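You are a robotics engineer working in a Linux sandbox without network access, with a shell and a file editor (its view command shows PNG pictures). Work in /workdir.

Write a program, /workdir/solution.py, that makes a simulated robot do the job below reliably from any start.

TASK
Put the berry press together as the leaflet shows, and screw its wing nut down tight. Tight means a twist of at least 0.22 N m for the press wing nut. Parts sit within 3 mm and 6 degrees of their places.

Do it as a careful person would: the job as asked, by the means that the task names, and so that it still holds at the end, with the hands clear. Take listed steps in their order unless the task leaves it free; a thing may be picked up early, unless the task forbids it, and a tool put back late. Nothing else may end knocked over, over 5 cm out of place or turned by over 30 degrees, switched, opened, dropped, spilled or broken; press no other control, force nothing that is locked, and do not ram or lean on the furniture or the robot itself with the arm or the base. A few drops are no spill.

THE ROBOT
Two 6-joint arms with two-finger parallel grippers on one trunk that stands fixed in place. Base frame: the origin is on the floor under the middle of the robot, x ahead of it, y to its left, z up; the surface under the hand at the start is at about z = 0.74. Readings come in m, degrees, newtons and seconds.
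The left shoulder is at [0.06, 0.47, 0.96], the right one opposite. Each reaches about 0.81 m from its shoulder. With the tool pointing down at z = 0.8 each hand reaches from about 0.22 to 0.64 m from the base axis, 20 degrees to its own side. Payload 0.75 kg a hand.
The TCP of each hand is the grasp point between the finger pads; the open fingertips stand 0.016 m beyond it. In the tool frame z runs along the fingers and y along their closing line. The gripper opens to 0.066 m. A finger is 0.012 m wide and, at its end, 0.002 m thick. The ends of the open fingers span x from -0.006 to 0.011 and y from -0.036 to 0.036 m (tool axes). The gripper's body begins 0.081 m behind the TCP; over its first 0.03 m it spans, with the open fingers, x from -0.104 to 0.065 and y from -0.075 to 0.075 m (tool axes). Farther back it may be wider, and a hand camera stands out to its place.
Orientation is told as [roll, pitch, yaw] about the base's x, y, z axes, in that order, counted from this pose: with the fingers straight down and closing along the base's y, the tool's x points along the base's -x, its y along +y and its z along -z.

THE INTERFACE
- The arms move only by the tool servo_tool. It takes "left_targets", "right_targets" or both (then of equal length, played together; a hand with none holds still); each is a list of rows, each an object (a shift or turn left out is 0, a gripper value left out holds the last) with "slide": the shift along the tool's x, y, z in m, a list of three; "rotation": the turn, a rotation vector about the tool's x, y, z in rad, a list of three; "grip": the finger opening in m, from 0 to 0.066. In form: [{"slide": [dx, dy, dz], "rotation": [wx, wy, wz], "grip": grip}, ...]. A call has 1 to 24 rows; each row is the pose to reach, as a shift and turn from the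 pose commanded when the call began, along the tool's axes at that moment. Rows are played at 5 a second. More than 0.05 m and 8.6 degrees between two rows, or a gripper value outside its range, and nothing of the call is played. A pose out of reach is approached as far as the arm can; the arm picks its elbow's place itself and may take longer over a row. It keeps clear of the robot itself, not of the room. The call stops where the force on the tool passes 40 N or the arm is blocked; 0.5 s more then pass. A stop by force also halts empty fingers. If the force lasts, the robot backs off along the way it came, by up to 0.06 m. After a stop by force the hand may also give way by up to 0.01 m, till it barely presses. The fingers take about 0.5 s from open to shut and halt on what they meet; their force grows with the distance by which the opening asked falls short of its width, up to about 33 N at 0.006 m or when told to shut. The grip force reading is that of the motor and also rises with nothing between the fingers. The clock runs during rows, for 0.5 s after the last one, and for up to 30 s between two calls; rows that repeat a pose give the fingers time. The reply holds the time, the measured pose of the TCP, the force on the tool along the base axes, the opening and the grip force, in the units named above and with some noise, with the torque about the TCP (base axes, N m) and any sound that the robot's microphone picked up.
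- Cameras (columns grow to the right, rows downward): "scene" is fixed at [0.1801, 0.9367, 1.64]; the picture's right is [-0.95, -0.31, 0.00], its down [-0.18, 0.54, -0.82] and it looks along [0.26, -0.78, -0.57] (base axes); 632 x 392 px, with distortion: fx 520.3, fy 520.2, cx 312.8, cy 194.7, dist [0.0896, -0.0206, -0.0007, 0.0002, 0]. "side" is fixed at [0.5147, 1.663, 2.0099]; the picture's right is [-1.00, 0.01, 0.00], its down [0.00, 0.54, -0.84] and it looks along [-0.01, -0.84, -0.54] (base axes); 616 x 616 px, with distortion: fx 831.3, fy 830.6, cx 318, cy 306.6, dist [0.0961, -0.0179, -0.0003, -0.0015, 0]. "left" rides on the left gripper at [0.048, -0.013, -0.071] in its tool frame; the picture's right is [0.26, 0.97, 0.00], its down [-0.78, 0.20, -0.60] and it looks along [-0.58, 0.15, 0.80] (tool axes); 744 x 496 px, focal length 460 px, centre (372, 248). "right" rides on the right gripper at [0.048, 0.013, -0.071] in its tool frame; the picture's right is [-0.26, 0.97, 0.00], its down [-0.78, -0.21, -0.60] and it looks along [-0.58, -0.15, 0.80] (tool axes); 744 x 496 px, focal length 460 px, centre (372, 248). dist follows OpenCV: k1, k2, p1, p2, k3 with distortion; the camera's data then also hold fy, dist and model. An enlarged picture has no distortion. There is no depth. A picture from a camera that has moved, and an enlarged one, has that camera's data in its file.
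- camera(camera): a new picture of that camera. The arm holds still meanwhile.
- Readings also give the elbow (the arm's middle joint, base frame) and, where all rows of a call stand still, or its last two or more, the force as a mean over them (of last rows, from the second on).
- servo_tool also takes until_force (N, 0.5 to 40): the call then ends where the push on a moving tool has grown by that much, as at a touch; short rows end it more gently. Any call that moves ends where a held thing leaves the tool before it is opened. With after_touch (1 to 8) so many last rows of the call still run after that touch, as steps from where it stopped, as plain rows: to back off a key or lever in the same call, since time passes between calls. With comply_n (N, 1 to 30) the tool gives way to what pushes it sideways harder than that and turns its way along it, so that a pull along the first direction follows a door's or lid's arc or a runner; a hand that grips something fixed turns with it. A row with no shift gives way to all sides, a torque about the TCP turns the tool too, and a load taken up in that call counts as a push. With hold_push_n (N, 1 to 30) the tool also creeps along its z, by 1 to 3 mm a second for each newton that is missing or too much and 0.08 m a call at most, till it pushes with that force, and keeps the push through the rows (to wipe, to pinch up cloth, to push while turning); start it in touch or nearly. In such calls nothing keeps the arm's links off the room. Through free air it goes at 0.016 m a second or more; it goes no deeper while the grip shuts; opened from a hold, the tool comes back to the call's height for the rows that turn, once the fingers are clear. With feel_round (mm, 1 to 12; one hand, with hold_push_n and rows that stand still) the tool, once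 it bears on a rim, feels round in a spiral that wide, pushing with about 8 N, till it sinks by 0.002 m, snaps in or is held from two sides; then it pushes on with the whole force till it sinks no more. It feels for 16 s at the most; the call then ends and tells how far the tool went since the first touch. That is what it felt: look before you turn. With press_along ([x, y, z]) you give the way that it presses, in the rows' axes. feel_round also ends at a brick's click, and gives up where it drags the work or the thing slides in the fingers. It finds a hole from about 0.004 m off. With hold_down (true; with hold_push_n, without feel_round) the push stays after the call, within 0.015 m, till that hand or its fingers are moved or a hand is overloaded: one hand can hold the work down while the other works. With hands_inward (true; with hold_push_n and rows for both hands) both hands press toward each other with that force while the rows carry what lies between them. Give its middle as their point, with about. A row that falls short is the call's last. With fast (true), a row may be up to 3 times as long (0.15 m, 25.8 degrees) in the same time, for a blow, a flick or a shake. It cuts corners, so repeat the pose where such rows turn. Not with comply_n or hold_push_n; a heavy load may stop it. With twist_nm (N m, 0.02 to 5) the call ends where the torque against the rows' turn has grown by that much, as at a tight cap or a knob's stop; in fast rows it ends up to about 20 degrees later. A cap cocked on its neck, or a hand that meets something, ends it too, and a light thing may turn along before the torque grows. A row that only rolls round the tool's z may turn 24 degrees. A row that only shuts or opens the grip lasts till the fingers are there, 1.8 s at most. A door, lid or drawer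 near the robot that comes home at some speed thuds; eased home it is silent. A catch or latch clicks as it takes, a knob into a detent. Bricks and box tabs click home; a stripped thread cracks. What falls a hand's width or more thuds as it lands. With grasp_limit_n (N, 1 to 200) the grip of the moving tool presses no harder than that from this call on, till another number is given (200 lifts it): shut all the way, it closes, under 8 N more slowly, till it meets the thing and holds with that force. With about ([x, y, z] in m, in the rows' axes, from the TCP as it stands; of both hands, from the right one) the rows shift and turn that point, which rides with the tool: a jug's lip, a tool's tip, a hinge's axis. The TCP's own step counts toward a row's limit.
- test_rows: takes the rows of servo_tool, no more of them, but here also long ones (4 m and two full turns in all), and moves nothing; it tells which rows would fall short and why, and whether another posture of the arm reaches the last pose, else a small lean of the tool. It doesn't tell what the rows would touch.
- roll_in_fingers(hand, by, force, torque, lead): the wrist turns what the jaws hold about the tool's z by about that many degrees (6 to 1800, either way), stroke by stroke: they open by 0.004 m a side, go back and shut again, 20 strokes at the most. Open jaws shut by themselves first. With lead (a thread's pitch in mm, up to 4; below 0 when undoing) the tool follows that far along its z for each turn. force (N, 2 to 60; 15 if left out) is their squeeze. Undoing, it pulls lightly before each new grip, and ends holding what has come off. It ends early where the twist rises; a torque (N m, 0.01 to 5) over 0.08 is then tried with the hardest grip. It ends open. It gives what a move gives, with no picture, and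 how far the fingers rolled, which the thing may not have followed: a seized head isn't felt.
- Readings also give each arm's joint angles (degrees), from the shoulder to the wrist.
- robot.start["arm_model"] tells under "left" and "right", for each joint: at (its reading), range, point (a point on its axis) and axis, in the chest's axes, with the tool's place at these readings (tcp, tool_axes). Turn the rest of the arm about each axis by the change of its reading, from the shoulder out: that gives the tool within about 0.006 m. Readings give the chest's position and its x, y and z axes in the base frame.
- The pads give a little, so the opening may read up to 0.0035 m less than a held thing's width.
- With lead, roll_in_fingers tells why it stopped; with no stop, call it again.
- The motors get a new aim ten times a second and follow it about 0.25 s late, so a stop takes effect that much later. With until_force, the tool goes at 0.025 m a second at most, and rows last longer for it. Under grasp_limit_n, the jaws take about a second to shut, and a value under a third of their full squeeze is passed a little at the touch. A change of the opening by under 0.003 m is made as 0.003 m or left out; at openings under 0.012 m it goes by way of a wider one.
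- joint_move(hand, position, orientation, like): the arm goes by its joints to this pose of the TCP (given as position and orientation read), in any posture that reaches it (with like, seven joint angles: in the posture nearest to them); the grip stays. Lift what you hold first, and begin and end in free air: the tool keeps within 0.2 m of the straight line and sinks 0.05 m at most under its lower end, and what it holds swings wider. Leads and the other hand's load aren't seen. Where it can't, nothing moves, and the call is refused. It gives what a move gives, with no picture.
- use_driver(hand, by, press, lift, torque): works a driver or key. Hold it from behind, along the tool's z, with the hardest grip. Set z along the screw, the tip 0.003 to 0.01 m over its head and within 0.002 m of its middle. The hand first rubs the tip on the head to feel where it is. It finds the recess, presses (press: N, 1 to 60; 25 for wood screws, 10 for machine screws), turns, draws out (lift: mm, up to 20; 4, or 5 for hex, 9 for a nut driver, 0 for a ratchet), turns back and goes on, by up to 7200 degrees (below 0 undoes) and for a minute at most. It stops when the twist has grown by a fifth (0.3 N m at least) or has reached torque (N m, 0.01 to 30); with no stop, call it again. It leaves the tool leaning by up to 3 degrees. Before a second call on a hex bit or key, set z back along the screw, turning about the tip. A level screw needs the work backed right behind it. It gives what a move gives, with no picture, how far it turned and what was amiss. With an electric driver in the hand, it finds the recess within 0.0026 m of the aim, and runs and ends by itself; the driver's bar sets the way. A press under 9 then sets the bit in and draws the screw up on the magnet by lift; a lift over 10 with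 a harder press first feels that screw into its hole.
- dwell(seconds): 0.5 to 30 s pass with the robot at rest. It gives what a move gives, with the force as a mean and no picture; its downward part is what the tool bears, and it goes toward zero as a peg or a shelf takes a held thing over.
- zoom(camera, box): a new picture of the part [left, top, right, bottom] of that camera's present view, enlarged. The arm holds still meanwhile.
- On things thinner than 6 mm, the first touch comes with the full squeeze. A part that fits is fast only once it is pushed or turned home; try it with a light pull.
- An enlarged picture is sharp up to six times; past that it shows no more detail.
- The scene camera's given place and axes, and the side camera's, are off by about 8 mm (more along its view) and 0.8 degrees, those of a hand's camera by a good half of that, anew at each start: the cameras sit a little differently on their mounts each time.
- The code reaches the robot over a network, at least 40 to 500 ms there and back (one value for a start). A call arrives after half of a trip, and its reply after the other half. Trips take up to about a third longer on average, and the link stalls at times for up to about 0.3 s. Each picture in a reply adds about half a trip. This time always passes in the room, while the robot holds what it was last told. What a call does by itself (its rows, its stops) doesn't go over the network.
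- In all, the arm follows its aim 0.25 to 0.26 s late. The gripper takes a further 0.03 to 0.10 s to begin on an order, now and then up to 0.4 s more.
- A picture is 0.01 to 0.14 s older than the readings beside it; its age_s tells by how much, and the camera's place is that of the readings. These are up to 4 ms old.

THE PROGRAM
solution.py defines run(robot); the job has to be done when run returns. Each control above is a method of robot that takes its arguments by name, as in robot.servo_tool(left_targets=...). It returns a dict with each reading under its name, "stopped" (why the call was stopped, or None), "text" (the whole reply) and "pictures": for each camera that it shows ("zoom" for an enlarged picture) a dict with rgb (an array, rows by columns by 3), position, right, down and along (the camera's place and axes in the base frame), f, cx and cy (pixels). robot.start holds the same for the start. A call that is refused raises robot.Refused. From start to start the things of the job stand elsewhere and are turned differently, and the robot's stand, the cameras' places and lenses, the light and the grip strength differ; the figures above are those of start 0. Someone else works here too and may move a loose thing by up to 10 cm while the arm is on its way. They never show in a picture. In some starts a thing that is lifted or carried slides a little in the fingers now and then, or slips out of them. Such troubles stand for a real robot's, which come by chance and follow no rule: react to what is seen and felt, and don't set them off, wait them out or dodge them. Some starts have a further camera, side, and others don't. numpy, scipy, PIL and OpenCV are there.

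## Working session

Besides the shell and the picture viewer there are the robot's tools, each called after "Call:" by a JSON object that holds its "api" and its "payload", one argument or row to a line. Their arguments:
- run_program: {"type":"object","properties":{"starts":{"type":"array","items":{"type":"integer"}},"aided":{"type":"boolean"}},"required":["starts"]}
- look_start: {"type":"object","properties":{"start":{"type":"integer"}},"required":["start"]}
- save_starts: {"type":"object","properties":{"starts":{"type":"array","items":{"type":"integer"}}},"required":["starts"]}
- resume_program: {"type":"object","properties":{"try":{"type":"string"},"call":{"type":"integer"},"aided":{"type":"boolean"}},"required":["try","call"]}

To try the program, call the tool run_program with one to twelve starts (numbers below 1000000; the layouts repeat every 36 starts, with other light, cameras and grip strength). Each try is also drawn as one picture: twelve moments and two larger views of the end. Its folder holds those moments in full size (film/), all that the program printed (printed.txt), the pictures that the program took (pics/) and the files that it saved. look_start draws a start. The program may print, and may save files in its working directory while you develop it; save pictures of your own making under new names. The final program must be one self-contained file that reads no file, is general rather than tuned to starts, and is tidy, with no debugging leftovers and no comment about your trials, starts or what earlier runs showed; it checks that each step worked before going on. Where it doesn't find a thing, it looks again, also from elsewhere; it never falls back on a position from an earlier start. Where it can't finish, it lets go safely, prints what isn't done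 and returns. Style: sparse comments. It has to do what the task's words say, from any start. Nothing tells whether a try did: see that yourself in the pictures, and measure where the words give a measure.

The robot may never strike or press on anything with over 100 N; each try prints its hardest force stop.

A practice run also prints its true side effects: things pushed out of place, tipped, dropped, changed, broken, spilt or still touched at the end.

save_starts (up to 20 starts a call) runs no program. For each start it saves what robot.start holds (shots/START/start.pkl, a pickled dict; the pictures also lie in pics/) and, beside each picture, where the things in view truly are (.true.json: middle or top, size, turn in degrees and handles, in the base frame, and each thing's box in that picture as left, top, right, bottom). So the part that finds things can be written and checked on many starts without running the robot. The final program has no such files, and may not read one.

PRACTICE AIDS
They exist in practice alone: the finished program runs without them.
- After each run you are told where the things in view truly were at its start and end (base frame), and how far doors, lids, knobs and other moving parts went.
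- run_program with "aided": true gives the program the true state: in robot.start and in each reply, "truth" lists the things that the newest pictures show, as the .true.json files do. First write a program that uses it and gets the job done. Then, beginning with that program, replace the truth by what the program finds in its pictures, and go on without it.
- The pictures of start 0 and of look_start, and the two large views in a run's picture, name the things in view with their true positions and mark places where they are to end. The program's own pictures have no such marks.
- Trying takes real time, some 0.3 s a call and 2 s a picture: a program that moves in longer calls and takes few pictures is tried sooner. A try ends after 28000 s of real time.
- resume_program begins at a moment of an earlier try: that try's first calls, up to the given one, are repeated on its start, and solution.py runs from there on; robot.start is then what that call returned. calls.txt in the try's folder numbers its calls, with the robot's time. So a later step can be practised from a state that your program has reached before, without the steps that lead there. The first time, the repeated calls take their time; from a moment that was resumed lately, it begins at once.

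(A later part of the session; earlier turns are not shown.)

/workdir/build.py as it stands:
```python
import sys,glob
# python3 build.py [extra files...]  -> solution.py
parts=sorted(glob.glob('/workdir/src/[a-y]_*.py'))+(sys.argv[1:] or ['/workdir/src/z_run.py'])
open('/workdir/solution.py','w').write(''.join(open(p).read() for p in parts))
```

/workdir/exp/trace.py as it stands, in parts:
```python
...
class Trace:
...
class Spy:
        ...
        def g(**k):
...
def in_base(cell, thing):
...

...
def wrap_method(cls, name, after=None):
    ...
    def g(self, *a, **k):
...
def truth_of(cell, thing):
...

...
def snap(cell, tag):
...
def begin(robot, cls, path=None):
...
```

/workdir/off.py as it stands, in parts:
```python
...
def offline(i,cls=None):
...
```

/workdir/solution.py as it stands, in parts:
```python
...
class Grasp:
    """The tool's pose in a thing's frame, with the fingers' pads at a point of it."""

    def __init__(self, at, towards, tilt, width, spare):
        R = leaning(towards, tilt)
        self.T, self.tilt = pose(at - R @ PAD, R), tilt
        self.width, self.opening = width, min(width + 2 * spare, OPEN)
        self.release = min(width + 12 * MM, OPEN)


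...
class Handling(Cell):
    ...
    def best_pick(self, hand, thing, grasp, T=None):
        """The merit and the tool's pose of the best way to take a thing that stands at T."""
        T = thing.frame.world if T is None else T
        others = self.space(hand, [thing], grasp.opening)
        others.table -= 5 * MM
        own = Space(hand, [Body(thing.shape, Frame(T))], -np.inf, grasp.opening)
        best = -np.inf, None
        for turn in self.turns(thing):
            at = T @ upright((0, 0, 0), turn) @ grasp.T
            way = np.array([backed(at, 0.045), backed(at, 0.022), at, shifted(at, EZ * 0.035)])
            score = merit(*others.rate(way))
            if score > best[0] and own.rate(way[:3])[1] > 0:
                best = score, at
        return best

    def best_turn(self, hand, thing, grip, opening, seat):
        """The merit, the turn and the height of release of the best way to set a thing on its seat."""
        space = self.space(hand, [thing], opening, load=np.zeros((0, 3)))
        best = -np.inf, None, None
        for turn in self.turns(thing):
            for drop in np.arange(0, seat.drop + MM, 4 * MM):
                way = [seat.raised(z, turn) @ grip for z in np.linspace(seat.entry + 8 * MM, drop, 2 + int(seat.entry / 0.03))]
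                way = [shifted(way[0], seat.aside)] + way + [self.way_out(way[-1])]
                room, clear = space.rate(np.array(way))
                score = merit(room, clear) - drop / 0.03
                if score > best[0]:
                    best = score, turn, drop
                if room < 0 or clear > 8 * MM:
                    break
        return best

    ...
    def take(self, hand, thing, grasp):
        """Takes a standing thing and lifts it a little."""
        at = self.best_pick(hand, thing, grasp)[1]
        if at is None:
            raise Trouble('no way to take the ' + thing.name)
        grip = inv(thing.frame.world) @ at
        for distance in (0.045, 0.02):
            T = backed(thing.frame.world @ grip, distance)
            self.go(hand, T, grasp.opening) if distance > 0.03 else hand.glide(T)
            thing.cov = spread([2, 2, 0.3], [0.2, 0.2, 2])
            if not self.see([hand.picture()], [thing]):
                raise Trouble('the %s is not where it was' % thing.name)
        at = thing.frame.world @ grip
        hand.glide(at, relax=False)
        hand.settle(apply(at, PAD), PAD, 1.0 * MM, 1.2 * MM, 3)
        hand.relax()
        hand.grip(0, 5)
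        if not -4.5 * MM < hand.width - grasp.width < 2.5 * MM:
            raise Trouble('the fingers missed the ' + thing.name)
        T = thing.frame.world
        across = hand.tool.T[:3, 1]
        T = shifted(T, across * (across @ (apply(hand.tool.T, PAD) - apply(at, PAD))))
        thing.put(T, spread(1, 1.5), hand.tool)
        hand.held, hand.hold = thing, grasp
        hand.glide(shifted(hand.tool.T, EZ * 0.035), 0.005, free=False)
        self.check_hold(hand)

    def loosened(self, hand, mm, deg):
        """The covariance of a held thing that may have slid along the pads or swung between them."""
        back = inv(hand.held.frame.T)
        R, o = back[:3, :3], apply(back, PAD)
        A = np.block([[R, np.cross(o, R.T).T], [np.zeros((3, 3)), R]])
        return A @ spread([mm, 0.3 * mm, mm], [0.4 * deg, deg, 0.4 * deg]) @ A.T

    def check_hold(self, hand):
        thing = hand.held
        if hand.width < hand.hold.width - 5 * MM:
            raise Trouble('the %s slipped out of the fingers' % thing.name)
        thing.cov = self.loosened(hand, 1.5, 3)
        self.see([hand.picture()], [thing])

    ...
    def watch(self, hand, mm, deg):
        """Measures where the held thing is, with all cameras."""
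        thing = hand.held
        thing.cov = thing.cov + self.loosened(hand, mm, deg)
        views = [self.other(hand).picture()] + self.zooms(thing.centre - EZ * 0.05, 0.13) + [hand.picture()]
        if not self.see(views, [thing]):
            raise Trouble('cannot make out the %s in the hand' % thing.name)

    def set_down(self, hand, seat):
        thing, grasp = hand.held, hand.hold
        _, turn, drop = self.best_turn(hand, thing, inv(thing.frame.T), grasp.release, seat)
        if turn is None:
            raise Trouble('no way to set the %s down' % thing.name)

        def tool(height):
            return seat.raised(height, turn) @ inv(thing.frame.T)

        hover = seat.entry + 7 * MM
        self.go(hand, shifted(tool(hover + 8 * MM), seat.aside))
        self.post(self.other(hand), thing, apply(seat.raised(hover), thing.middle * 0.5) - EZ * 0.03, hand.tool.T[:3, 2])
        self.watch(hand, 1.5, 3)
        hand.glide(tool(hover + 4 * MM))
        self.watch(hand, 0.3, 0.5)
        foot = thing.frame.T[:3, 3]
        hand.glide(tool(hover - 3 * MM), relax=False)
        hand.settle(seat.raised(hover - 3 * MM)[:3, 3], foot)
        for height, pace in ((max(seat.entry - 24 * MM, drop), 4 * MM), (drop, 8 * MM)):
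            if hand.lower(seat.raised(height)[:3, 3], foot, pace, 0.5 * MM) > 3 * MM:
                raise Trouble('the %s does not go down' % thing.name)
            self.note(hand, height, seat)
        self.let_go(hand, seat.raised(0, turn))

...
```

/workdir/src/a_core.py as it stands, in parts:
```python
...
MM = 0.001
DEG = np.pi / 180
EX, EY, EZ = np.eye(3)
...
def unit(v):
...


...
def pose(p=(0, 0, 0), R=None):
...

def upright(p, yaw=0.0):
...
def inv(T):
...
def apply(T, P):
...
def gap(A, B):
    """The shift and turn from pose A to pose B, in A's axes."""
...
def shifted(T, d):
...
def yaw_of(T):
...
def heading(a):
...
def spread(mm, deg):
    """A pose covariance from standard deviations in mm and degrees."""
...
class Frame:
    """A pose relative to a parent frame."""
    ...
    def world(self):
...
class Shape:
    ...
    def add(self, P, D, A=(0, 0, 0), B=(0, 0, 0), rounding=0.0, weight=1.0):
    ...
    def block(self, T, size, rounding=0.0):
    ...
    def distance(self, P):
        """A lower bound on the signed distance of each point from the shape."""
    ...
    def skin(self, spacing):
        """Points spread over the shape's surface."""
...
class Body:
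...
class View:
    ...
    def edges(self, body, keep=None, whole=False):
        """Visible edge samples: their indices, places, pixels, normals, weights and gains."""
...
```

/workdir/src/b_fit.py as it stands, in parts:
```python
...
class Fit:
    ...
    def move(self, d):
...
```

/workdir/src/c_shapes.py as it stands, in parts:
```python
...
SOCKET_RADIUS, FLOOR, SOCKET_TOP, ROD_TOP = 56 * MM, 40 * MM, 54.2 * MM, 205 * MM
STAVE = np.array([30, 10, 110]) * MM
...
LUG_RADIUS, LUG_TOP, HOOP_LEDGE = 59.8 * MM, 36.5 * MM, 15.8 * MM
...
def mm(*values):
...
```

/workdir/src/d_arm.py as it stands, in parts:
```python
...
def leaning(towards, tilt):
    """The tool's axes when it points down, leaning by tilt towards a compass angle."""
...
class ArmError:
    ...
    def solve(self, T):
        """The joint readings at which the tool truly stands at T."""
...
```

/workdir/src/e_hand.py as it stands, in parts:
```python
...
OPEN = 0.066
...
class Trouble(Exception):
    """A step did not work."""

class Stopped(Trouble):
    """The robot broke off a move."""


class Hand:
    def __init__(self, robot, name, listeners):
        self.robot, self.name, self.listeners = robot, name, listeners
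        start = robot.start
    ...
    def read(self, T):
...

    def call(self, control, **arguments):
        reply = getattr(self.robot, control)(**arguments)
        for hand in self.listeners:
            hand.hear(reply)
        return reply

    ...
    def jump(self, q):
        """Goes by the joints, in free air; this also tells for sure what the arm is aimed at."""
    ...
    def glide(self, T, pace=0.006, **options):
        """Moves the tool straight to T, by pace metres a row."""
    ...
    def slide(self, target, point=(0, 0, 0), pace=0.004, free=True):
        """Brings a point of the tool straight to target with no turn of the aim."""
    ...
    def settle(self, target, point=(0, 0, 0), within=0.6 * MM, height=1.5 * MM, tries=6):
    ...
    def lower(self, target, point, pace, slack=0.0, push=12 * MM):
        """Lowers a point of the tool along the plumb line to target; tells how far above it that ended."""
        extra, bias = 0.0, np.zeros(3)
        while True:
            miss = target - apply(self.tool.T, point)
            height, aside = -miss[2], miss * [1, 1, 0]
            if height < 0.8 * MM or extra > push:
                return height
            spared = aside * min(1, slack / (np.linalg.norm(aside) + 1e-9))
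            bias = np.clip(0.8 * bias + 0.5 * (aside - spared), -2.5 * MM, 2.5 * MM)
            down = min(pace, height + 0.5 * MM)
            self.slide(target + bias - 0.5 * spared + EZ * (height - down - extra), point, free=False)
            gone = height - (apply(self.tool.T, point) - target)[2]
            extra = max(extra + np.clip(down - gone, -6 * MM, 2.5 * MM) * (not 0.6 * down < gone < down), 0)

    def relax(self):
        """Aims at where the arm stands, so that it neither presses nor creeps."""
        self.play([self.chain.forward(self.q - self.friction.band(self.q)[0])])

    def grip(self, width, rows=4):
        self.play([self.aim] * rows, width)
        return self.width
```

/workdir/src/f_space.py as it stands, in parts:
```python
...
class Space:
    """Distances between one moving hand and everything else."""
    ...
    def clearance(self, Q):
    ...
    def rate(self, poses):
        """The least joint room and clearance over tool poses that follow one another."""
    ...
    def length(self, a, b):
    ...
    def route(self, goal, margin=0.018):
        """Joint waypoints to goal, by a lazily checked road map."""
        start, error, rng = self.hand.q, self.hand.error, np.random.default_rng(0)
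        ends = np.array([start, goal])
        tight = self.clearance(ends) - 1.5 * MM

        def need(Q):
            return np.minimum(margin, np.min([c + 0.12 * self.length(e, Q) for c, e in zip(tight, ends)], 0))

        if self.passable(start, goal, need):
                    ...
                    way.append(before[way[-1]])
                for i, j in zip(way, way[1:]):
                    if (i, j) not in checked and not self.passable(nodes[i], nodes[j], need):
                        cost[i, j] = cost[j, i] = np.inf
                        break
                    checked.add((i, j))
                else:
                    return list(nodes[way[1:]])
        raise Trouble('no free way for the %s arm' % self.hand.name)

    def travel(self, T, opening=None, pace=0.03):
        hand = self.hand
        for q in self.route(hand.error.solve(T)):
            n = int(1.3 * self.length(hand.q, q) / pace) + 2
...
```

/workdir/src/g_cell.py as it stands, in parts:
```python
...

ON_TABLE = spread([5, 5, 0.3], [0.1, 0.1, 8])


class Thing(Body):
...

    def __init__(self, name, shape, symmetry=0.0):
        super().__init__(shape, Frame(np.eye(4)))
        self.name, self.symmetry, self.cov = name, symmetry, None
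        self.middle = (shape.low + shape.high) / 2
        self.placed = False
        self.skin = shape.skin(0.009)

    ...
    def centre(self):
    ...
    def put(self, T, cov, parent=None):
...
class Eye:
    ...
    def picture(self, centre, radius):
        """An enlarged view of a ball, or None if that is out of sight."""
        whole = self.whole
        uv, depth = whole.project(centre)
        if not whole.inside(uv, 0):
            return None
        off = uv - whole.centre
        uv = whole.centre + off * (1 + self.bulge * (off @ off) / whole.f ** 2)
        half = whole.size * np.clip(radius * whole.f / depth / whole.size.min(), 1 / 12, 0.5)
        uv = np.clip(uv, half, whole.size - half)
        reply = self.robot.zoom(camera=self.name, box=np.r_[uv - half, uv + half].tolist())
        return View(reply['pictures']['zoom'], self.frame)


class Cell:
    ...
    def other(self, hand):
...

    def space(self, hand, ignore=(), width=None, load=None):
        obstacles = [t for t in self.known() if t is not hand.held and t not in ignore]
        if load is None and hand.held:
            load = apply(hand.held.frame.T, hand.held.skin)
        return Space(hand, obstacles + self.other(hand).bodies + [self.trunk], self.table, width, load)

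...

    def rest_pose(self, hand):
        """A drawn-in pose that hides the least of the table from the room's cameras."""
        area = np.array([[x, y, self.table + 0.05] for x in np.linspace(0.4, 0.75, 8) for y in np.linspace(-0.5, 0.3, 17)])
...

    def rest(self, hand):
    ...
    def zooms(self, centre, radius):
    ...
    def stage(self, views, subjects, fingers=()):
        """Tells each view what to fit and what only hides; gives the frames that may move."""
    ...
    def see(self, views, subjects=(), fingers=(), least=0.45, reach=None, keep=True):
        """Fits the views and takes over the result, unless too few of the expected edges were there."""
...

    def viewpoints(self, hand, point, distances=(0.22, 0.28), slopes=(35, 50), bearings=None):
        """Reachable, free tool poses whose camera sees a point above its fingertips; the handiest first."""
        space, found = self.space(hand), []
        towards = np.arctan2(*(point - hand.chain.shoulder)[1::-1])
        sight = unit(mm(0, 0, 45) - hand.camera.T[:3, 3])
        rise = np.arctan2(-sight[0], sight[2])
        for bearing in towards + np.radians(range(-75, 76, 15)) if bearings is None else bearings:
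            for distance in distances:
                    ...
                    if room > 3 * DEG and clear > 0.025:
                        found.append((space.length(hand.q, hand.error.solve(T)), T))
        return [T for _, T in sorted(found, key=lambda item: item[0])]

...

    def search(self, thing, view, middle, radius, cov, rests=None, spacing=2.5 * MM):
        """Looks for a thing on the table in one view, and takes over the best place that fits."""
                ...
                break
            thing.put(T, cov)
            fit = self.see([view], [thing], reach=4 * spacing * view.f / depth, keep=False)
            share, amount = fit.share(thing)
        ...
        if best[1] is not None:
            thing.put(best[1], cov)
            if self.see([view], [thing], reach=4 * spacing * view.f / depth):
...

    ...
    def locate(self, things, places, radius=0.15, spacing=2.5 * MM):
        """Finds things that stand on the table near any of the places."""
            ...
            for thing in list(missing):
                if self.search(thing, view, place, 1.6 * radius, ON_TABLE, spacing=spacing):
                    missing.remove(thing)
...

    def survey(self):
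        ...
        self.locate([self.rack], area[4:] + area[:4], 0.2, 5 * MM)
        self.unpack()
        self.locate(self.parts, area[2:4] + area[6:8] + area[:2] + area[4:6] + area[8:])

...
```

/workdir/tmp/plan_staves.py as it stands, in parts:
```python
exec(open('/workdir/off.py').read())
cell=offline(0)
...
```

```bash
cd /workdir; python3 - <<'EOF'
p='/workdir/src/e_hand.py'; s=open(p).read()
s=s.replace('''class Stopped(Trouble):
    """The robot broke off a move."""
''','''class Stopped(Trouble):
    """The robot broke off a move."""


class Lost(Trouble):
    """A thing is not where it was last seen."""
''')
s=s.replace('''    def call(self, control, **arguments):''','''    def bodies_at(self, T):
        """Stand-ins for the hand's bodies with the tool at T."""
        links = zip(self.links, self.chain.links(self.error.solve(T)))
        return ([Body(link.shape, Frame(F)) for link, F in links]
                + [Body(b.shape, Frame(T @ inv(self.tool.T) @ b.frame.world)) for b in self.bodies if b not in self.links])

    def call(self, control, **arguments):''')
s=s.replace('''            if height < 0.8 * MM or extra > push:
                return height''','''            if height < 0.8 * MM or extra > (push if height > 2.5 * MM else 3 * MM):
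                return height''')
open(p,'w').write(s)

p='/workdir/src/g_cell.py'; s=open(p).read()
s=s.replace('''ON_TABLE = spread([5, 5, 0.3], [0.1, 0.1, 8])
''','''def resting(T, mm, deg):
    """The covariance of a thing at T that may have been shifted or turned on its support."""
    A = np.kron(np.eye(2), T[:3, :3].T)
    return A @ spread([mm, mm, 0.3], [0.15, 0.15, deg]) @ A.T
''').replace('''in it

def resting''','''in it

def resting''')
a=s.index("    def space(self, hand"); b=s.index("    def rest_pose")
s=s[:a]+'''    def space(self, hand, ignore=(), width=None, load=None, others=None):
        obstacles = [t for t in self.known() if t is not hand.held and t not in ignore]
        if load is None and hand.held:
            load = apply(hand.held.frame.T, hand.held.skin)
        others = self.other(hand).bodies if others is None else others
        return Space(hand, obstacles + others + [self.trunk], self.table, width, load)

    def make_room(self, hand, poses):
        """Draws the other hand in if it stands near any of the poses."""
        load = apply(hand.held.frame.T, hand.held.skin) if hand.held else None
        near = Space(hand, self.other(hand).bodies, -np.inf, OPEN, load)
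        if near.clearance(hand.error.solve(np.array(poses))).min() < 0.02:
            self.rest(self.other(hand))

    def go(self, hand, T, opening=None, polite=False):
        space = self.space(hand, width=opening and max(opening, hand.width))
        route = space.route(hand.error.solve(T))
        if route:
            return space.travel(route, opening)
        if polite:
            raise Trouble('no free way for the %s arm' % hand.name)
        self.go(self.other(hand), self.rest_pose(self.other(hand)), polite=True)
        self.go(hand, T, opening, polite=True)

'''+s[b:]
s=s.replace('''    def viewpoints(self, hand, point, distances=(0.22, 0.28), slopes=(35, 50), bearings=None):
        """Reachable, free tool poses whose camera sees a point above its fingertips; the handiest first."""
        space, found = self.space(hand), []
''','''    def viewpoints(self, hand, point, distances=(0.22, 0.28), slopes=(35, 50), near=None, others=None):
        """Reachable, free tool poses whose camera sees a point above its fingertips; the handiest first."""
        space, found = self.space(hand, width=OPEN, others=others), []
        near = hand.q if near is None else hand.error.solve(near)
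''')
s=s.replace("range(-75, 76, 15)) if bearings is None else bearings:","range(-75, 76, 15)):")
s=s.replace("found.append((space.length(hand.q, hand.error.solve(T)), T))","found.append((space.length(near, hand.error.solve(T)), T))")
s=s.replace("def search(self, thing, view, middle, radius, cov, rests=None, spacing=2.5 * MM):","def search(self, thing, view, middle, radius, rests=None, spacing=2.5 * MM):")
s=s.replace('''            thing.put(T, cov)
            fit = self.see''','''            thing.put(T, resting(T, 5, 8))
            fit = self.see''')
s=s.replace("thing.put(best[1], cov)","thing.put(best[1], resting(best[1], 5, 8))")
s=s.replace("1.6 * radius, ON_TABLE, spacing=spacing","1.6 * radius, spacing=spacing")
s=s.replace('''        self.unpack()
''','''        self.go(self.left, self.viewpoints(self.left, self.rack.centre, (0.28, 0.34))[0])
        self.rack.cov = resting(self.rack.frame.T, 2, 0.5)
        self.see([self.left.picture()] + self.zooms(self.rack.centre, 0.2), [self.rack])
        self.rest(self.left)
        self.unpack()
''')
s=s.replace('''    def __init__(self, name, shape, symmetry=0.0):
        super().__init__(shape, Frame(np.eye(4)))
''','''    def __init__(self, name, shape, symmetry=0.0):
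        super().__init__(shape, Frame(np.eye(4)))
        self.grasps = []
''')
open(p,'w').write(s)

p='/workdir/src/f_space.py'; s=open(p).read()
s=s.replace('''        raise Trouble('no free way for the %s arm' % self.hand.name)

    def travel(self, T, opening=None, pace=0.03):
        hand = self.hand
        for q in self.route(hand.error.solve(T)):''','''        return None

    def travel(self, route, opening=None, pace=0.03):
        hand = self.hand
        for q in route:''')
s=s.replace('"""Joint waypoints to goal, by a lazily checked road map."""','"""Joint waypoints to goal by a lazily checked road map, or None."""')
open(p,'w').write(s)
EOF
cat > src/h_handling.py <<'EOF'


# ---------------------------------------------------------------- picking up and setting down

PAD = mm(3.3, 0, 9)
UNLOADED = np.zeros((0, 3))


class Grasp:
    """The tool's pose in a thing's frame, with the fingers' pads at a point of it."""

    def __init__(self, at, towards, tilt, width, spare):
        R = leaning(towards, tilt)
        self.T, self.tilt = pose(at - R @ PAD, R), tilt
        self.width, self.opening = width, min(width + 2 * spare, OPEN)
        self.release = min(width + 12 * MM, OPEN)


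class Seat:
    """Where a thing is to stand.

    entry: how far above that its foot meets what guides it; aside: where it waits to be measured;
    drop: how far above it may be let go where the hand has no room.
    """

    def __init__(self, T, entry=0.0, aside=(0, 0, 0), drop=0.0):
        self.T, self.entry, self.aside, self.drop = T, entry, np.array(aside, float), drop

    def raised(self, height, turn=0.0):
        return shifted(self.T, EZ * height) @ upright((0, 0, 0), turn)


def backed(T, distance):
    return T @ pose(-EZ * distance)


def way_out(T):
    return shifted(backed(T, 0.03), EZ * 0.008)


def merit(room, clear):
    if room < 0 or clear < 1.5 * MM:
        return -np.inf
    return -np.exp(-room / (7 * DEG)) - np.exp(-clear / (5 * MM))


def first(option):
    return option[0]


class Handling(Cell):
    def turns(self, thing):
        return np.arange(0, 2 * np.pi - 0.01, thing.symmetry or 10 * DEG)

    def best_pick(self, hand, thing, grasp, T=None):
        """The merit and the tool's pose of the best way to take a thing that stands at T."""
        T = thing.frame.world if T is None else T
        others = self.space(hand, [thing], grasp.opening, UNLOADED, [])
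        others.table -= 5 * MM
        own = Space(hand, [Body(thing.shape, Frame(T))], -np.inf, grasp.opening)
        best = -np.inf, None
        for turn in self.turns(thing):
            at = T @ upright((0, 0, 0), turn) @ grasp.T
            way = np.array([backed(at, 0.045), backed(at, 0.022), at, shifted(at, EZ * 0.035)])
            score = merit(*others.rate(way))
            if score > best[0] and own.rate(way[:3])[1] > 0:
                best = score, at
        return best

    def way_down(self, grip, seat, turn, drop):
        heights = np.linspace(seat.entry + 8 * MM, drop, 2 + int(seat.entry / 0.03))
        way = [seat.raised(z, turn) @ grip for z in heights]
        return np.array([shifted(way[0], seat.aside)] + way + [way_out(way[-1])])

    def best_turn(self, hand, thing, grip, opening, seat):
        """The merit, the turn and the height of release of the best way to set a thing on its seat."""
        space = self.space(hand, [thing], opening, UNLOADED, [])
        space.table -= 5 * MM
        best = -np.inf, None, None
        for turn in self.turns(thing):
            for drop in np.arange(0, seat.drop + MM, 4 * MM):
                room, clear = space.rate(self.way_down(grip, seat, turn, drop))
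                score = merit(room, clear) - drop / 0.03
                if score > best[0]:
                    best = score, turn, drop
                if room < 0 or clear > 8 * MM:
                    break
        return best

    def check_place(self, hand, thing, mm, deg, least):
        thing.cov = resting(thing.frame.world, mm, deg)
        if not self.see([hand.picture()], [thing], least=least):
            raise Lost('the %s is not where it was' % thing.name)

    def take(self, hand, thing, grasp):
        """Takes a standing thing and lifts it a little."""
        at = self.best_pick(hand, thing, grasp)[1]
        lookout = self.viewpoints(hand, thing.centre, (0.2, 0.25), (30, 45), at, [])[:1]
        self.make_room(hand, lookout + [at, backed(at, 0.045)])
        for T in lookout:
            self.go(hand, T, OPEN)
            self.check_place(hand, thing, 3, 3, 0.6)
        at = self.best_pick(hand, thing, grasp)[1]
        if at is None:
            raise Trouble('no way to take the ' + thing.name)
        grip = inv(thing.frame.world) @ at
        self.go(hand, backed(at, 0.045), grasp.opening)
        self.check_place(hand, thing, 2, 2, 0.5)
        hand.hold = grasp
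        hand.glide(backed(thing.frame.world @ grip, 0.02))
        self.check_place(hand, thing, 1.5, 1.5, 0.45)
        at = thing.frame.world @ grip
        hand.glide(at, relax=False)
        hand.settle(apply(at, PAD), PAD, 1.0 * MM, 1.2 * MM, 3)
        hand.relax()
        hand.grip(0, 5)
        if not -4.5 * MM < hand.width - grasp.width < 2.5 * MM:
            raise Lost('the fingers missed the ' + thing.name)
        across = hand.tool.T[:3, 1]
        T = shifted(thing.frame.world, across * (across @ (apply(hand.tool.T, PAD) - apply(at, PAD))))
        thing.put(T, spread(1, 1.5), hand.tool)
        hand.held = thing
        hand.glide(shifted(hand.tool.T, EZ * 0.035), 0.005, free=False)
        self.feel(hand)
        thing.cov = self.loosened(hand, 1.5, 3)
        self.see([hand.picture()], [thing])

    def loosened(self, hand, mm, deg):
        """The covariance of a held thing that may have slid along the pads or swung between them."""
        back = inv(hand.held.frame.T)
        R, o = back[:3, :3], apply(back, PAD)
        A = np.block([[R, np.cross(o, R.T).T], [np.zeros((3, 3)), R]])
        return A @ spread([mm, 0.3 * mm, mm], [0.4 * deg, deg, 0.4 * deg]) @ A.T

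    def feel(self, hand):
        if not hand.holding():
            raise Lost('the %s slipped out of the fingers' % hand.held.name)

    def post(self, watcher, thing, point, way):
        """Brings a hand to where it has a good view of a thing near a point, clear of the other's way."""
        hand = self.other(watcher)
        others = hand.bodies + [b for T in way[[1, len(way) // 2, -2, -1]] for b in hand.bodies_at(T)]
        probe = copy.copy(self.eyes[0].whole)
        probe.f, probe.size, probe.centre = watcher.lens_data
        options, was = [], watcher.tool.T
        poses = self.viewpoints(watcher, point, (0.21, 0.27), (22, 38, 52), others=others)
        if self.space(watcher, others=others).clearance(watcher.q) > 0.02:
            poses.append(was)
        for T in poses:
            watcher.tool.T, probe.frame = T, watcher.camera
            self.stage([probe], [thing])
            probe.screens = [body for body in probe.screens if body not in watcher.links]
            seen = [probe.edges(body)[4].sum() for body in (thing, self.base)]
            sight = unit((point - watcher.camera.world[:3, 3]) * [1, 1, 0])
            across = np.linalg.norm(np.cross(sight, unit(hand.tool.T[:3, 2] * [1, 1, 0])))
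            score = np.sqrt(seen[0] * (20 + min(seen[1], 500))) * (0.7 + across)
            options.append((score * (1.3 if T is was else 1), T))
        watcher.tool.T = was
        best = max(options, key=first, default=(0, self.rest_pose(watcher)))[1]
        if best is not was:
            self.go(watcher, best, OPEN, polite=True)

    def all_views(self, thing):
        return [hand.picture() for hand in self.hands] + self.zooms((thing.centre + self.base.centre) / 2, 0.13)

    def watch(self, hand, mm, deg):
        """Measures where the held thing is, with all cameras."""
        thing = hand.held
        self.feel(hand)
        views, known = self.all_views(thing), thing.cov
        for scale, least in ((1, 0.68), (4, 0.6), (9, 0.55)):
            thing.cov = known + self.loosened(hand, scale * mm, scale * deg)
            if self.see(views, [thing], least=least):
                return
        raise Trouble('cannot make out the %s in the hand' % thing.name)

    def hover(self, hand, seat):
        """Brings the held thing to just above the entry of its seat; gives the turn and the drop."""
        thing, height = hand.held, seat.entry + 11 * MM

        def plan():
            _, turn, drop = self.best_turn(hand, thing, inv(thing.frame.T), hand.hold.release, seat)
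            if turn is None:
                raise Trouble('no way to set the %s down' % thing.name)
            return turn, drop

        turn, drop = plan()
        way = self.way_down(inv(thing.frame.T), seat, turn, drop)
        self.make_room(hand, way)
        self.go(hand, shifted(way[0], EZ * 8 * MM))
        self.post(self.other(hand), thing, apply(seat.raised(height), thing.middle * 0.5) - EZ * 0.02, way)
        self.watch(hand, 1.5, 3)
        if thing.symmetry:
            turn = plan()[0]
        for _ in range(4):
            hand.glide(seat.raised(height, turn) @ inv(thing.frame.T))
            self.watch(hand, 0.5, 0.7)
            off = np.abs(gap(seat.raised(height, turn), thing.frame.world))
            if off[:3].max() < 5 * MM and off[3:].max() < 2 * DEG:
                break
        hand.glide(seat.raised(height - 6 * MM, turn) @ inv(thing.frame.T), relax=False)
        hand.settle(seat.raised(height - 6 * MM)[:3, 3], thing.frame.T[:3, 3])
        return turn, drop

    def set_down(self, hand, seat):
        thing = hand.held
        turn, drop = self.hover(hand, seat)
        for height, pace in ((max(seat.entry - 24 * MM, drop), 4 * MM), (drop, 8 * MM)):
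            if hand.lower(seat.raised(height)[:3, 3], thing.frame.T[:3, 3], pace, 0.5 * MM) > 3 * MM:
                raise Trouble('the %s does not go down' % thing.name)
        self.note(hand, drop, seat)
        self.let_go(hand)
        thing.put(seat.raised(0, turn), spread(1, 1))

    def let_go(self, hand):
        if hand.held:
            hand.held.put(hand.held.frame.world, hand.held.cov)
        hand.held = None
        hand.relax()
        hand.grip(hand.hold.release)
        hand.glide(way_out(hand.tool.T), 0.005)
        hand.hold = None

    def note(self, *args):
        pass
EOF
python3 - <<'EOF'
p='/workdir/src/e_hand.py'; s=open(p).read()
s=s.replace('''    def grip(self, width, rows=4):''','''    def holding(self):
        return self.held is not None and self.width > max(self.hold.width - 5 * MM, 1.5 * MM)

    def grip(self, width, rows=4):''')
open(p,'w').write(s)
EOF
cat > src/i_job.py <<'EOF'


# ---------------------------------------------------------------- the job

def grasps(at, towards, width, spare, tilts):
    return [Grasp(mm(*at), towards * DEG, tilt * DEG, width * MM, spare * MM) for tilt in tilts]


class Job(Handling):
    def __init__(self, robot):
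        super().__init__(robot)
        self.grid.grasps = grasps((0, 0, 16), 0, 28, 10, np.arange(45, 61, 2.5))
        self.plate.grasps = grasps((0, 0, 75), 0, 29.6, 10, range(20, 61, 5))
        self.block.grasps = grasps((0, 0, 21), 0, 50, 8, range(20, 61, 5))
        self.collar.grasps = grasps((0, 0, 11.5), 0, 38, 10, range(20, 56, 5))
        self.hoop.grasps = [g for way in (90, -90) for g in grasps((59.8, 0, 29), way, 5.9, 8, range(10, 51, 5))]
        self.stave_grasps = grasps((0, 0, 100), 0, 9.9, 7, range(10, 66, 5))

    def unpack(self):
        super().unpack()
        for stave in self.staves:
            stave.grasps = self.stave_grasps

    def on_rod(self, height, drop=0.0):
        return Seat(self.base.frame.T @ pose(EZ * height), ROD_TOP - height, drop=drop)

    def socket(self, angle):
        T = self.base.frame.T @ upright((0, 0, 0), angle * DEG)
        return Seat(T @ upright([SOCKET_RADIUS, 0, FLOOR], np.pi / 2), SOCKET_TOP - FLOOR, 0.025 * T[:3, 0])

    def spots(self, thing):
        """Seats on the bare table between the arms and the press."""
        radius = np.hypot(*thing.skin[:, :2].T).max()
        edge = self.base.frame.T[:3, 3] - EX * (0.16 + radius)
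        for aside in (0.05, 0.0, -0.05):
            place = edge + EY * aside
            others = [t for t in self.known() if t is not thing]
            if all(t.shape.distance(apply(inv(t.frame.world), [place + EZ * 0.005]))[0] > radius + 0.03 for t in others):
                for yaw in np.arange(0, thing.symmetry or 0.1, 15 * DEG):
                    yield Seat(upright(place, yaw))

    def plan(self, thing, seat):
        """The hand, the grasp and the next seat: the final one, or a spot from where it is within reach."""
        ways = [(hand, grasp) for hand in self.hands for grasp in thing.grasps]
        sets = [self.best_turn(hand, thing, grasp.T, grasp.release, seat)[0] for hand, grasp in ways]
        picks = [self.best_pick(hand, thing, grasp)[0] for hand, grasp in ways]
        direct = np.add(sets, picks)
        options = [(direct.max(), *ways[direct.argmax()], seat)]
        if direct.max() < max(sets) - 1.0:
            firsts, seconds = ([i for i in np.argsort(scores)[::-1][:n] if scores[i] > -np.inf]
                               for scores, n in ((picks, 8), (sets, 3)))
            for spot in self.spots(thing):
                onward = max([sets[i] + self.best_pick(*ways[i][:1], thing, ways[i][1], spot.T)[0] for i in seconds],
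                             default=-np.inf)
                for i in firsts:
                    hand, grasp = ways[i]
                    if onward + picks[i] - 0.7 > max(options, key=first)[0]:
                        score = self.best_turn(hand, thing, grasp.T, grasp.release, spot)[0]
                        options.append((onward + picks[i] + score - 0.7, hand, grasp, spot))
        best = max(options, key=first)
        if best[0] == -np.inf:
            raise Trouble('the %s is out of reach' % thing.name)
        return best[1:]

    def sits(self, thing, seat):
        """Whether the pictures show the thing on the seat."""
        turn = np.round(yaw_of(inv(seat.T) @ thing.frame.world) / np.pi) * np.pi
        T = seat.raised(0, turn)
        thing.put(T, spread(1.5, 2))
        if not self.see(self.all_views(thing), [thing], least=0.62):
            return False
        off = np.abs(gap(T, thing.frame.world))
        return np.linalg.norm(off[:3]) < 2.8 * MM and np.linalg.norm(off[3:5 + bool(thing.symmetry)]) < 5 * DEG

    def back_off(self, hand, seat):
        """Gets a hand that met with trouble into free air."""
        if hand.holding():
            foot = hand.held.frame.world[:3, 3] - seat.T[:3, 3]
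            rise = seat.entry + 0.015 - foot[2] if np.hypot(*foot[:2]) < 0.015 else 0.0
            hand.lift(max(rise, 0.01))
        elif hand.hold:
            self.let_go(hand)
        hand.jump(hand.q)

    def find(self, thing, seat):
        """Looks for a thing that has been moved or has fallen."""
        place = np.r_[thing.centre[:2], self.table]
        was, thing.cov = thing.frame.world, None
        for hand in self.hands:
            self.rest(hand)
        if np.hypot(*(place - seat.T[:3, 3])[:2]) < 0.03 and seat.entry and self.sits(thing, seat):
            return
        thing.put(was, None)
        self.locate([thing], [place] + [place + 0.15 * heading(a) for a in np.radians([0, 90, 180, 270])])

    def fit(self, thing, seat):
        """Brings a thing to its seat, by way of the table where need be, and makes up for mishaps."""
        hand, goal, mishaps = self.right, seat, 0
        while not thing.placed:
            try:
                if thing.cov is None:
                    self.find(thing, seat)
                    goal = seat
                    if np.linalg.norm(gap(seat.T, thing.frame.world)[:3]) < 3 * MM:
                        thing.placed = True
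                        break
                if not hand.held:
                    hand, grasp, goal = self.plan(thing, seat)
                    self.take(hand, thing, grasp)
                self.set_down(hand, goal)
                if goal is seat:
                    thing.placed = self.sits(thing, seat)
                    if not thing.placed:
                        raise Lost('the %s does not sit in its place' % thing.name)
            except Trouble as trouble:
                print(trouble)
                mishaps += 1
                if mishaps > 7:
                    raise
                lost = isinstance(trouble, Lost) or (hand.held and not hand.holding())
                self.back_off(hand, goal)
                if lost:
                    thing.cov = None

    def next_stave(self):
        """The stave in the rack that stands nearest to the left arm's side."""
        return max((s for s in self.staves if not s.placed), key=lambda s: 3 * s.centre[1] - s.centre[0])
EOF
python3 - <<'EOF'
p='/workdir/src/e_hand.py'; s=open(p).read()
s=s.replace('''    def relax(self):''','''    def lift(self, height):
        """Rises straight up, out of whatever guides the held thing."""
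        point = self.held.frame.T[:3, 3] if self.held else np.zeros(3)
        start = apply(self.tool.T, point)
        self.relax()
        for z in np.linspace(0, height, int(height / 0.012) + 2)[1:]:
            self.slide(start + EZ * z, point, free=False)

    def relax(self):''')
open(p,'w').write(s)
p='/workdir/exp/trace.py'; s=open(p).read()
import re
s=re.sub(r"wrap_method\(Handling, 'choose'.*\n","wrap_method(Job, 'plan', lambda c, r, t, th, seat: note('plan', th.name, r[0].name, 'tilt %.0f' % (r[1].tilt / DEG), 'direct' if r[2] is seat else 'via %s yaw %.0f' % (r[2].T[:2, 3], yaw_of(r[2].T) / DEG), '%.1fs' % t))\nwrap_method(Job, 'sits', lambda c, r, t, th, seat: note('SITS', r, th.name, in_base(c, th), truth_of(c, th)))\n",s)
s+='''
_print = print
def print(*a, **k):
    if 'file' not in k: note('PRINT', *a)
    _print(*a, **k)
'''
open(p,'w').write(s)
EOF
cat > exp/e5.py <<'EOF'

def run(robot):
    cell = begin(robot, Job)
    t0 = _time.time()
    cell.survey()
    snap(cell, 'survey')
    Trace.slides = True
    cell.fit(cell.grid, cell.on_rod(FLOOR, 24 * MM))
    snap(cell, 'grid')
    for a in (20, 60, 340, 300, 100, 220, 180, 260, 140):
        cell.fit(cell.next_stave(), cell.socket(a))
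        snap(cell, 'stave%d' % a)
        note('real', _time.time() - t0)
EOF
cat > tmp/plan2.py <<'EOF'
exec(open('/workdir/off.py').read())
cell=offline(0,Job)
def show(th,seat):
    t=time.time(); h,g,s=cell.plan(th,seat)
    print(th.name,h.name,round(g.tilt/DEG),'direct' if s is seat else (s.T[:2,3],round(yaw_of(s.T)/DEG)),'%.1fs'%(time.time()-t))
    th.put(s.T,spread(1,1))
    if s is not seat: show(th,seat)
    th.placed=True
show(cell.grid,cell.on_rod(FLOOR,24*MM))
for a in (20, 60, 340, 300, 100, 220, 180, 260, 140): show(cell.next_stave(),cell.socket(a))
show(cell.hoop,Seat(cell.base.frame.T@upright([0,0,FLOOR+STAVE[2]-HOOP_LEDGE],np.pi/2),HOOP_LEDGE))
for th,z in ((cell.plate,60),(cell.block,145),(cell.collar,177)): show(th,cell.on_rod(z*MM))
EOF
python3 tmp/plan2.py
```

```text
drain grid right 58 direct 3.9s
stave left 65 direct 0.1s
stave left 40 direct 0.1s
stave left 25 (array([0.3547, 0.    ]), 90) 0.6s
stave right 65 direct 0.1s
stave left 15 (array([0.3547, 0.    ]), 105) 0.9s
stave right 30 direct 0.1s
stave left 55 direct 0.1s
stave left 45 direct 0.1s
stave left 40 direct 0.1s
stave left 45 (array([0.3547, 0.    ]), 75) 1.2s
stave right 15 direct 0.1s
stave left 45 (array([0.3547, 0.    ]), 75) 0.9s
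stave right 20 direct 0.1s
basket hoop right 15 direct 0.2s
pressing plate right 35 direct 1.2s
pressing block right 40 direct 1.2s
thrust collar right 55 direct 0.8s
```

```bash
cd /workdir; python3 - <<'EOF'
p='/workdir/src/i_job.py'; s=open(p).read()
s=s.replace("sets = [self.best_turn(hand, thing, grasp.T, grasp.release, seat)[0] for hand, grasp in ways]","sets = [self.best_turn(hand, thing, g.T, g.release, seat)[0] - 0.3 * (g.tilt - 0.55) ** 2 for hand, g in ways]")
open(p,'w').write(s)
EOF
cat > t.sh <<'EOF'
#!/bin/bash
# t.sh rundir [pattern-to-drop]
grep -v "search\|train\|survey s${2:+\\|$2}" $1/trace.txt | cut -c1-${W:-200}
EOF
chmod +x t.sh; python3 build.py exp/trace.py exp/e5.py
```

```text
(no output)
```

Call:
{"api": "run_program", "payload": {
  "starts": [0,1],
  "aided": true
}}

```text
start 0: the program ran to its end; ended at 1189 s after 677 calls; force stops 0; side effects: none; picture: runs/019_start0/film.png
truly, at the start (base frame, m): press stave middle [0.502, 0.284, 0.803], turned -90.0 degrees; press stave middle [0.502, 0.22, 0.803], turned -90.0 degrees; press stave middle [0.502, 0.156, 0.803], turned -90.0 degrees; press stave middle [0.55, 0.284, 0.803], turned -90.0 degrees; press stave middle [0.55, 0.22, 0.803], turned -90.0 degrees; press stave middle [0.55, 0.156, 0.803], turned -90.0 degrees; press stave middle [0.598, 0.284, 0.803], turned -90.0 degrees; press stave middle [0.598, 0.22, 0.803], turned -90.0 degrees; press stave middle [0.598, 0.156, 0.803], turned -90.0 degrees; drain grid middle [0.641, -0.251, 0.75], turned -78.0 degrees; basket hoop middle [0.449, -0.254, 0.758], turned -88.0 degrees; pressing plate middle [0.497, -0.409, 0.783], turned -74.0 degrees; pressing block middle [0.632, -0.366,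 0.756], turned -81.0 degrees; thrust collar middle [0.597, -0.468, 0.745], turned -83.0 degrees; press wing nut middle [0.724, -0.395, 0.758], turned -124.0 degrees
truly, at the end (base frame, m): press stave middle [0.582, -0.031, 0.835], turned -70.0 degrees; press stave middle [0.558, -0.098, 0.835], turned -150.0 degrees; press stave middle [0.474, -0.05, 0.835], turned -90.0 degrees; press stave middle [0.558, -0.002, 0.835], turned -28.0 degrees; press stave middle [0.521, 0.006, 0.835], turned 10.0 degrees; press stave middle [0.52, -0.105, 0.835], turned 170.0 degrees; press stave middle [0.582, -0.069, 0.835], turned -110.0 degrees; press stave middle [0.487, -0.086, 0.835], turned -49.0 degrees; press stave middle [0.487, -0.014, 0.835], turned -130.0 degrees; drain grid middle [0.531, -0.05, 0.79], turned 23.0 degrees; basket hoop middle [0.449, -0.254, 0.758], turned -88.0 degrees; pressing plate middle [0.497, -0.409, 0.783], turned -74.0 degrees; pressing block middle [0.632, -0.366, 0.756], turned -81.0 degrees; thrust collar middle [0.597, -0.468, 0.745], turned -83.0 degrees; press wing nut middle [0.724, -0.395, 0.758], turned -124.0 degrees

start 1: the program crashed; ended at 393 s after 186 calls; force stops 0; side effects: lt grid is still touched; picture: runs/019_start1/film.png
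truly, at the start (base frame, m): press stave middle [0.502, 0.284, 0.803], turned -90.0 degrees; press stave middle [0.502, 0.22, 0.803], turned -90.0 degrees; press stave middle [0.502, 0.156, 0.803], turned -90.0 degrees; press stave middle [0.55, 0.284, 0.803], turned -90.0 degrees; press stave middle [0.55, 0.22, 0.803], turned -90.0 degrees; press stave middle [0.55, 0.156, 0.803], turned -90.0 degrees; press stave middle [0.598, 0.284, 0.803], turned -90.0 degrees; press stave middle [0.598, 0.22, 0.803], turned -90.0 degrees; press stave middle [0.598, 0.156, 0.803], turned -90.0 degrees; drain grid middle [0.658, -0.255, 0.75], turned -110.0 degrees; basket hoop middle [0.467, -0.276, 0.758], turned -84.0 degrees; pressing plate middle [0.447, -0.441, 0.783], turned -94.0 degrees; pressing block middle [0.622, -0.365, 0.756], turned -88.0 degrees; thrust collar middle [0.552, -0.413, 0.745], turned -57.0 degrees; press wing nut middle [0.694, -0.4, 0.758], turned -106.0 degrees
truly, at the end (base frame, m): press stave middle [0.502, 0.284, 0.803], turned -90.0 degrees; press stave middle [0.502, 0.22, 0.803], turned -90.0 degrees; press stave middle [0.502, 0.156, 0.803], turned -90.0 degrees; press stave middle [0.55, 0.284, 0.803], turned -90.0 degrees; press stave middle [0.55, 0.22, 0.803], turned -90.0 degrees; press stave middle [0.55, 0.156, 0.803], turned -90.0 degrees; press stave middle [0.598, 0.284, 0.803], turned -90.0 degrees; press stave middle [0.598, 0.22, 0.803], turned -90.0 degrees; press stave middle [0.598, 0.156, 0.803], turned -90.0 degrees; drain grid middle [0.531, -0.052, 0.965], turned -100.0 degrees; basket hoop middle [0.467, -0.276, 0.758], turned -84.0 degrees; pressing plate middle [0.447, -0.441, 0.783], turned -94.0 degrees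; pressing block middle [0.622, -0.365, 0.756], turned -88.0 degrees; thrust collar middle [0.552, -0.413, 0.745], turned -57.0 degrees; press wing nut middle [0.694, -0.4, 0.758], turned -106.0 degrees
the drain grid is not where it was
the drain grid does not go down
cannot make out the drain grid in the hand
cannot make out the drain grid in the hand
cannot make out the drain grid in the hand
cannot make out the drain grid in the hand
cannot make out the drain grid in the hand
cannot make out the drain grid in the hand
Traceback (most recent call last):
  File "solution.py", line 1938, in run
    cell.fit(cell.grid, cell.on_rod(FLOOR, 24 * MM))
    ~~~~~~~~^^^^^^^^^^^^^^^^^^^^^^^^^^^^^^^^^^^^^^^^
  File "solution.py", line 1782, in fit
    self.set_down(hand, goal)
    ~~~~~~~~~~~~~^^^^^^^^^^^^
  File "solution.py", line 1654, in set_down
    turn, drop = self.hover(hand, seat)
                 ~~~~~~~~~~^^^^^^^^^^^^
  File "solution.py", line 1639, in hover
    self.watch(hand, 1.5, 3)
    ~~~~~~~~~~^^^^^^^^^^^^^^
  File "solution.py", line 1622, in watch
    raise Trouble('cannot make out the %s in the hand' % thing.name)
<run_path>.Trouble: cannot make out the drain grid in the hand
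```

```bash
cd /workdir; ./t.sh runs/019_start1 | sed -n '1,70p' | cut -c1-230
```

```text
[42 128s] see#13 survey le/base:0.78(342) le/rack:0.85(1081) sc/base:0.93(395) sc/rack:0.89(822) si/base:0.96(626) si/rack:0.96(77) > left(0.1 0.9 -0.4 | -0.1 -0.3 0.0) scene(-0.2 0.6 0.1 | 0.0 0.0 0.
[47 136s] SNAP survey call 47
[47 136s] plan drain grid right tilt 58 direct 4.1s
[51 163s] see#20 check_place FAILED >  0.2s
[51 163s] PRINT the drain grid is not where it was
[57 179s] plan drain grid right tilt 55 direct 4.1s
[61 197s] see#22 check_place ri/base:0.98(78) ri/ grid:0.95(203) > right(0.8 -0.7 -0.5 | 0.2 0.2 0.1) drain grid(-1.0 -0.1 -0.0 | -0.0 -0.1 -0.0) 0.1s
[65 210s] see#23 check_place ri/base:0.78(126) ri/ grid:0.89(221) > right(2.2 0.1 -1.4 | 0.1 0.0 -0.0) drain grid(0.2 -1.8 0.0 | 0.1 -0.1 0.0) 0.2s
[67 212s] see#24 check_place ri/base:0.84(86) ri/ grid:0.86(241) > right(0.1 0.1 -0.0 | 0.0 0.0 0.0) drain grid(-0.3 -0.8 -0.0 | 0.1 -0.0 0.0) 0.2s
[70 217s] grip right 0 -> 26.3 21.1 q [   7.   65.   70.   78.   51. -124.]
[72 220s] see#25 take ri/base:0.75(78) ri/rack:0.00(33) ri/ grid:0.78(250) > right(-0.0 -0.1 -0.4 | -0.2 -0.3 0.2) drain grid(0.5 1.3 0.8 | -0.2 -0.0 -0.0) 0.2s
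[81 242s] see#26 watch le/base:0.95(358) le/ grid:0.88(147) ri/ grid:0.82(250) sc/base:0.92(372) sc/rack:0.86(212) sc/ grid:0.91(54) si/base:0.90(1146) si/ grid:0.85(201) > left(0.6 -0.3 0.3 | 0.1 0.0
[86 246s] see#27 watch le/base:0.96(365) le/ grid:0.87(146) ri/ grid:0.81(250) sc/base:0.93(374) sc/rack:0.84(214) sc/ grid:0.94(53) si/base:0.90(1150) si/ grid:0.85(202) > left(0.1 -0.1 0.1 | -0.0 -0
[91 248s] see#28 watch le/base:0.95(363) le/ grid:0.85(147) ri/ grid:0.81(250) sc/base:0.92(385) sc/rack:0.86(213) sc/ grid:0.95(50) si/base:0.91(1150) si/ grid:0.86(201) > left(-0.1 0.1 -0.0 | 0.0 0.
[93 252s]       slide miss [ 0.1  0.2 -1.4] z 209.1 F [-12.4  -7.2  -1.3] w 26.3
[94 254s]       slide miss [0.4 0.5 0.6] z 205.8 F [-10.6  -5.3  -0.6] w 26.3
[95 255s]       slide miss [ 0.2 -0.5  0.1] z 201.8 F [4.6 2.9 1.6] w 26.3
[96 257s]       slide miss [-0. -0.  1.] z 198.9 F [-8.3 -5.1  1.1] w 26.3
[97 258s]       slide miss [0.4 0.5 2.6] z 197.4 F [-6.4 -3.2  0.3] w 26.3
[98 259s]       slide miss [0.2 0.3 1.7] z 192.6 F [7.5 3.2 0.6] w 26.3
[99 260s]       slide miss [0.3 0.2 0.8] z 187.7 F [-9.1 -5.4  0.4] w 26.3
[100 262s]       slide miss [ 0.  -0.5  0.6] z 183.5 F [4.9 4.  1.7] w 26.3
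[101 263s]       slide miss [-0.1  0.3  1.8] z 181.7 F [-1.2 -0.6  2.9] w 26.3
[102 264s]       slide miss [1.  0.5 1.9] z 175.6 F [-2.9 -1.7  3.3] w 26.3
[103 266s]       slide miss [ 0.8 -0.1 -0.1] z 167.5 F [ 0.4 -0.1  2.6] w 26.3
[104 267s]       slide miss [1.1 0.6 2.9] z 162.4 F [-5.2 -5.5  1.1] w 26.3
[105 269s]       slide miss [1.2 0.4 4. ] z 158.4 F [4.6 1.8 1.3] w 26.3
[106 270s]       slide miss [0.4 0.1 0.6] z 148.5 F [3.2 0.8 2.3] w 26.3
[107 272s]       slide miss [-0.5  0.3 -0.3] z 139.7 F [-9.7 -6.8  1.4] w 26.3
[108 273s]       slide miss [ 1.  -0.1  0.4] z 132.0 F [-1.3  0.2  3. ] w 26.3
[109 275s]       slide miss [0.8 0.5 1.1] z 125.1 F [-1.  -1.4  2.1] w 26.3
[110 276s]       slide miss [1.3 0.  0.9] z 118.0 F [-3.7 -1.7  2.9] w 26.3
[111 278s]       slide miss [ 0.2 -0.1 -0.1] z 110.0 F [2.5 0.  2.9] w 26.3
[112 279s]       slide miss [-0.2 -0.2  0. ] z 102.0 F [-10.5  -5.7   3.3] w 26.3
[113 281s]       slide miss [ 0.1  0.1 -0.3] z 93.7 F [-10.7  -5.7   3.9] w 26.3
[114 282s]       slide miss [0.6 0.2 0.5] z 86.2 F [-8.1 -4.2  3.5] w 26.3
[115 284s]       slide miss [0.9 0.1 0.1] z 78.3 F [-9.2 -5.3  4.5] w 26.3
[116 285s]       slide miss [ 1.4 -0.3  2.7] z 73.0 F [-7.2 -5.2  4.7] w 26.3
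[117 287s]       slide miss [ 0.6 -0.   0.7] z 65.7 F [2.4 1.1 2.6] w 26.3
[118 288s]       slide miss [ 0.3 -0.  -0.2] z 57.5 F [-9.2 -6.6  4.2] w 26.3
[119 290s]       slide miss [ 0.3 -0.1 -0.5] z 49.0 F [-8.3 -6.   4.1] w 26.3
[120 292s]       slide miss [1.5 0.1 5.8] z 46.8 F [-10.9  -9.6   9.9] w 26.3
[121 293s]       slide miss [1.8 1.1 9. ] z 46.0 F [-9.4 -9.  11.8] w 26.3
[122 294s]       slide miss [ 2.4  1.8 11.2] z 45.7 F [-4.6 -6.7 12.4] w 26.3
[123 296s]       slide miss [ 3.   2.4 13.4] z 45.4 F [-2.3 -2.9 11.3] w 26.3
[124 298s]       slide miss [ 3.7  3.3 15.3] z 44.8 F [-5.7 -5.1 13.4] w 26.3
[124 298s] PRINT the drain grid does not go down
[126 301s]       slide miss [ 0.3 -0.4 -2. ] z 54.5 F [ 9.7  5.8 -8.8] w 26.3
[127 303s]       slide miss [-0.2 -0.1 -2.3] z 65.9 F [10.2  7.8 -8.3] w 26.3
[128 304s]       slide miss [-0.   0.1 -3.2] z 76.7 F [10.1  7.  -9.3] w 26.3
[129 306s]       slide miss [-0.2  0.  -2.2] z 89.3 F [ 9.9  7.5 -9.3] w 26.3
[130 308s]       slide miss [-1.2 -0.1 -2.7] z 100.5 F [ 7.2  4.4 -8.5] w 26.3
[131 309s]       slide miss [-1.1 -0.4 -3. ] z 111.8 F [ 7.6  4.3 -8.6] w 26.3
[132 311s]       slide miss [-0.5  0.4 -2.1] z 124.5 F [ 1.3 -0.2 -8.3] w 26.3
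[133 313s]       slide miss [-1.1  0.7 -2.7] z 135.5 F [ 4.5  3.1 -6.8] w 26.3
[134 315s]       slide miss [-1.5 -0.3 -2.9] z 147.0 F [ 4.6  2.6 -7.6] w 26.3
[135 316s]       slide miss [-1.1 -0.7 -5. ] z 156.6 F [-3.1 -1.  -6.8] w 26.3
[136 318s]       slide miss [-0.9  0.1 -3.7] z 169.6 F [-1.6 -0.7 -8. ] w 26.3
[137 320s]       slide miss [-0.6 -0.8 -2.4] z 182.5 F [10.   5.2 -5.5] w 26.3
[138 322s]       slide miss [-2.3 -0.6 -4.2] z 192.4 F [ 7.   4.2 -6.6] w 26.3
[139 324s]       slide miss [-0.9 -0.3 -5.7] z 202.6 F [-2.1 -0.5 -7.2] w 26.3
[140 325s]       slide miss [-1.8 -1.  -4.6] z 215.4 F [ 5.5  4.2 -6.6] w 26.3
[146 329s] see#29 watch FAILED >  1.1s
[146 329s] see#30 watch FAILED >  1.5s
[146 329s] see#31 watch FAILED >  2.0s
[146 329s] PRINT cannot make out the drain grid in the hand
[148 338s]       slide miss [0.3 1.  0.5] z 230.5 F [-4.9 -3.  -5.6] w 26.3
[154 341s] see#32 watch FAILED >  1.9s
[154 341s] see#33 watch FAILED >  1.9s
[154 341s] see#34 watch FAILED >  1.9s
```

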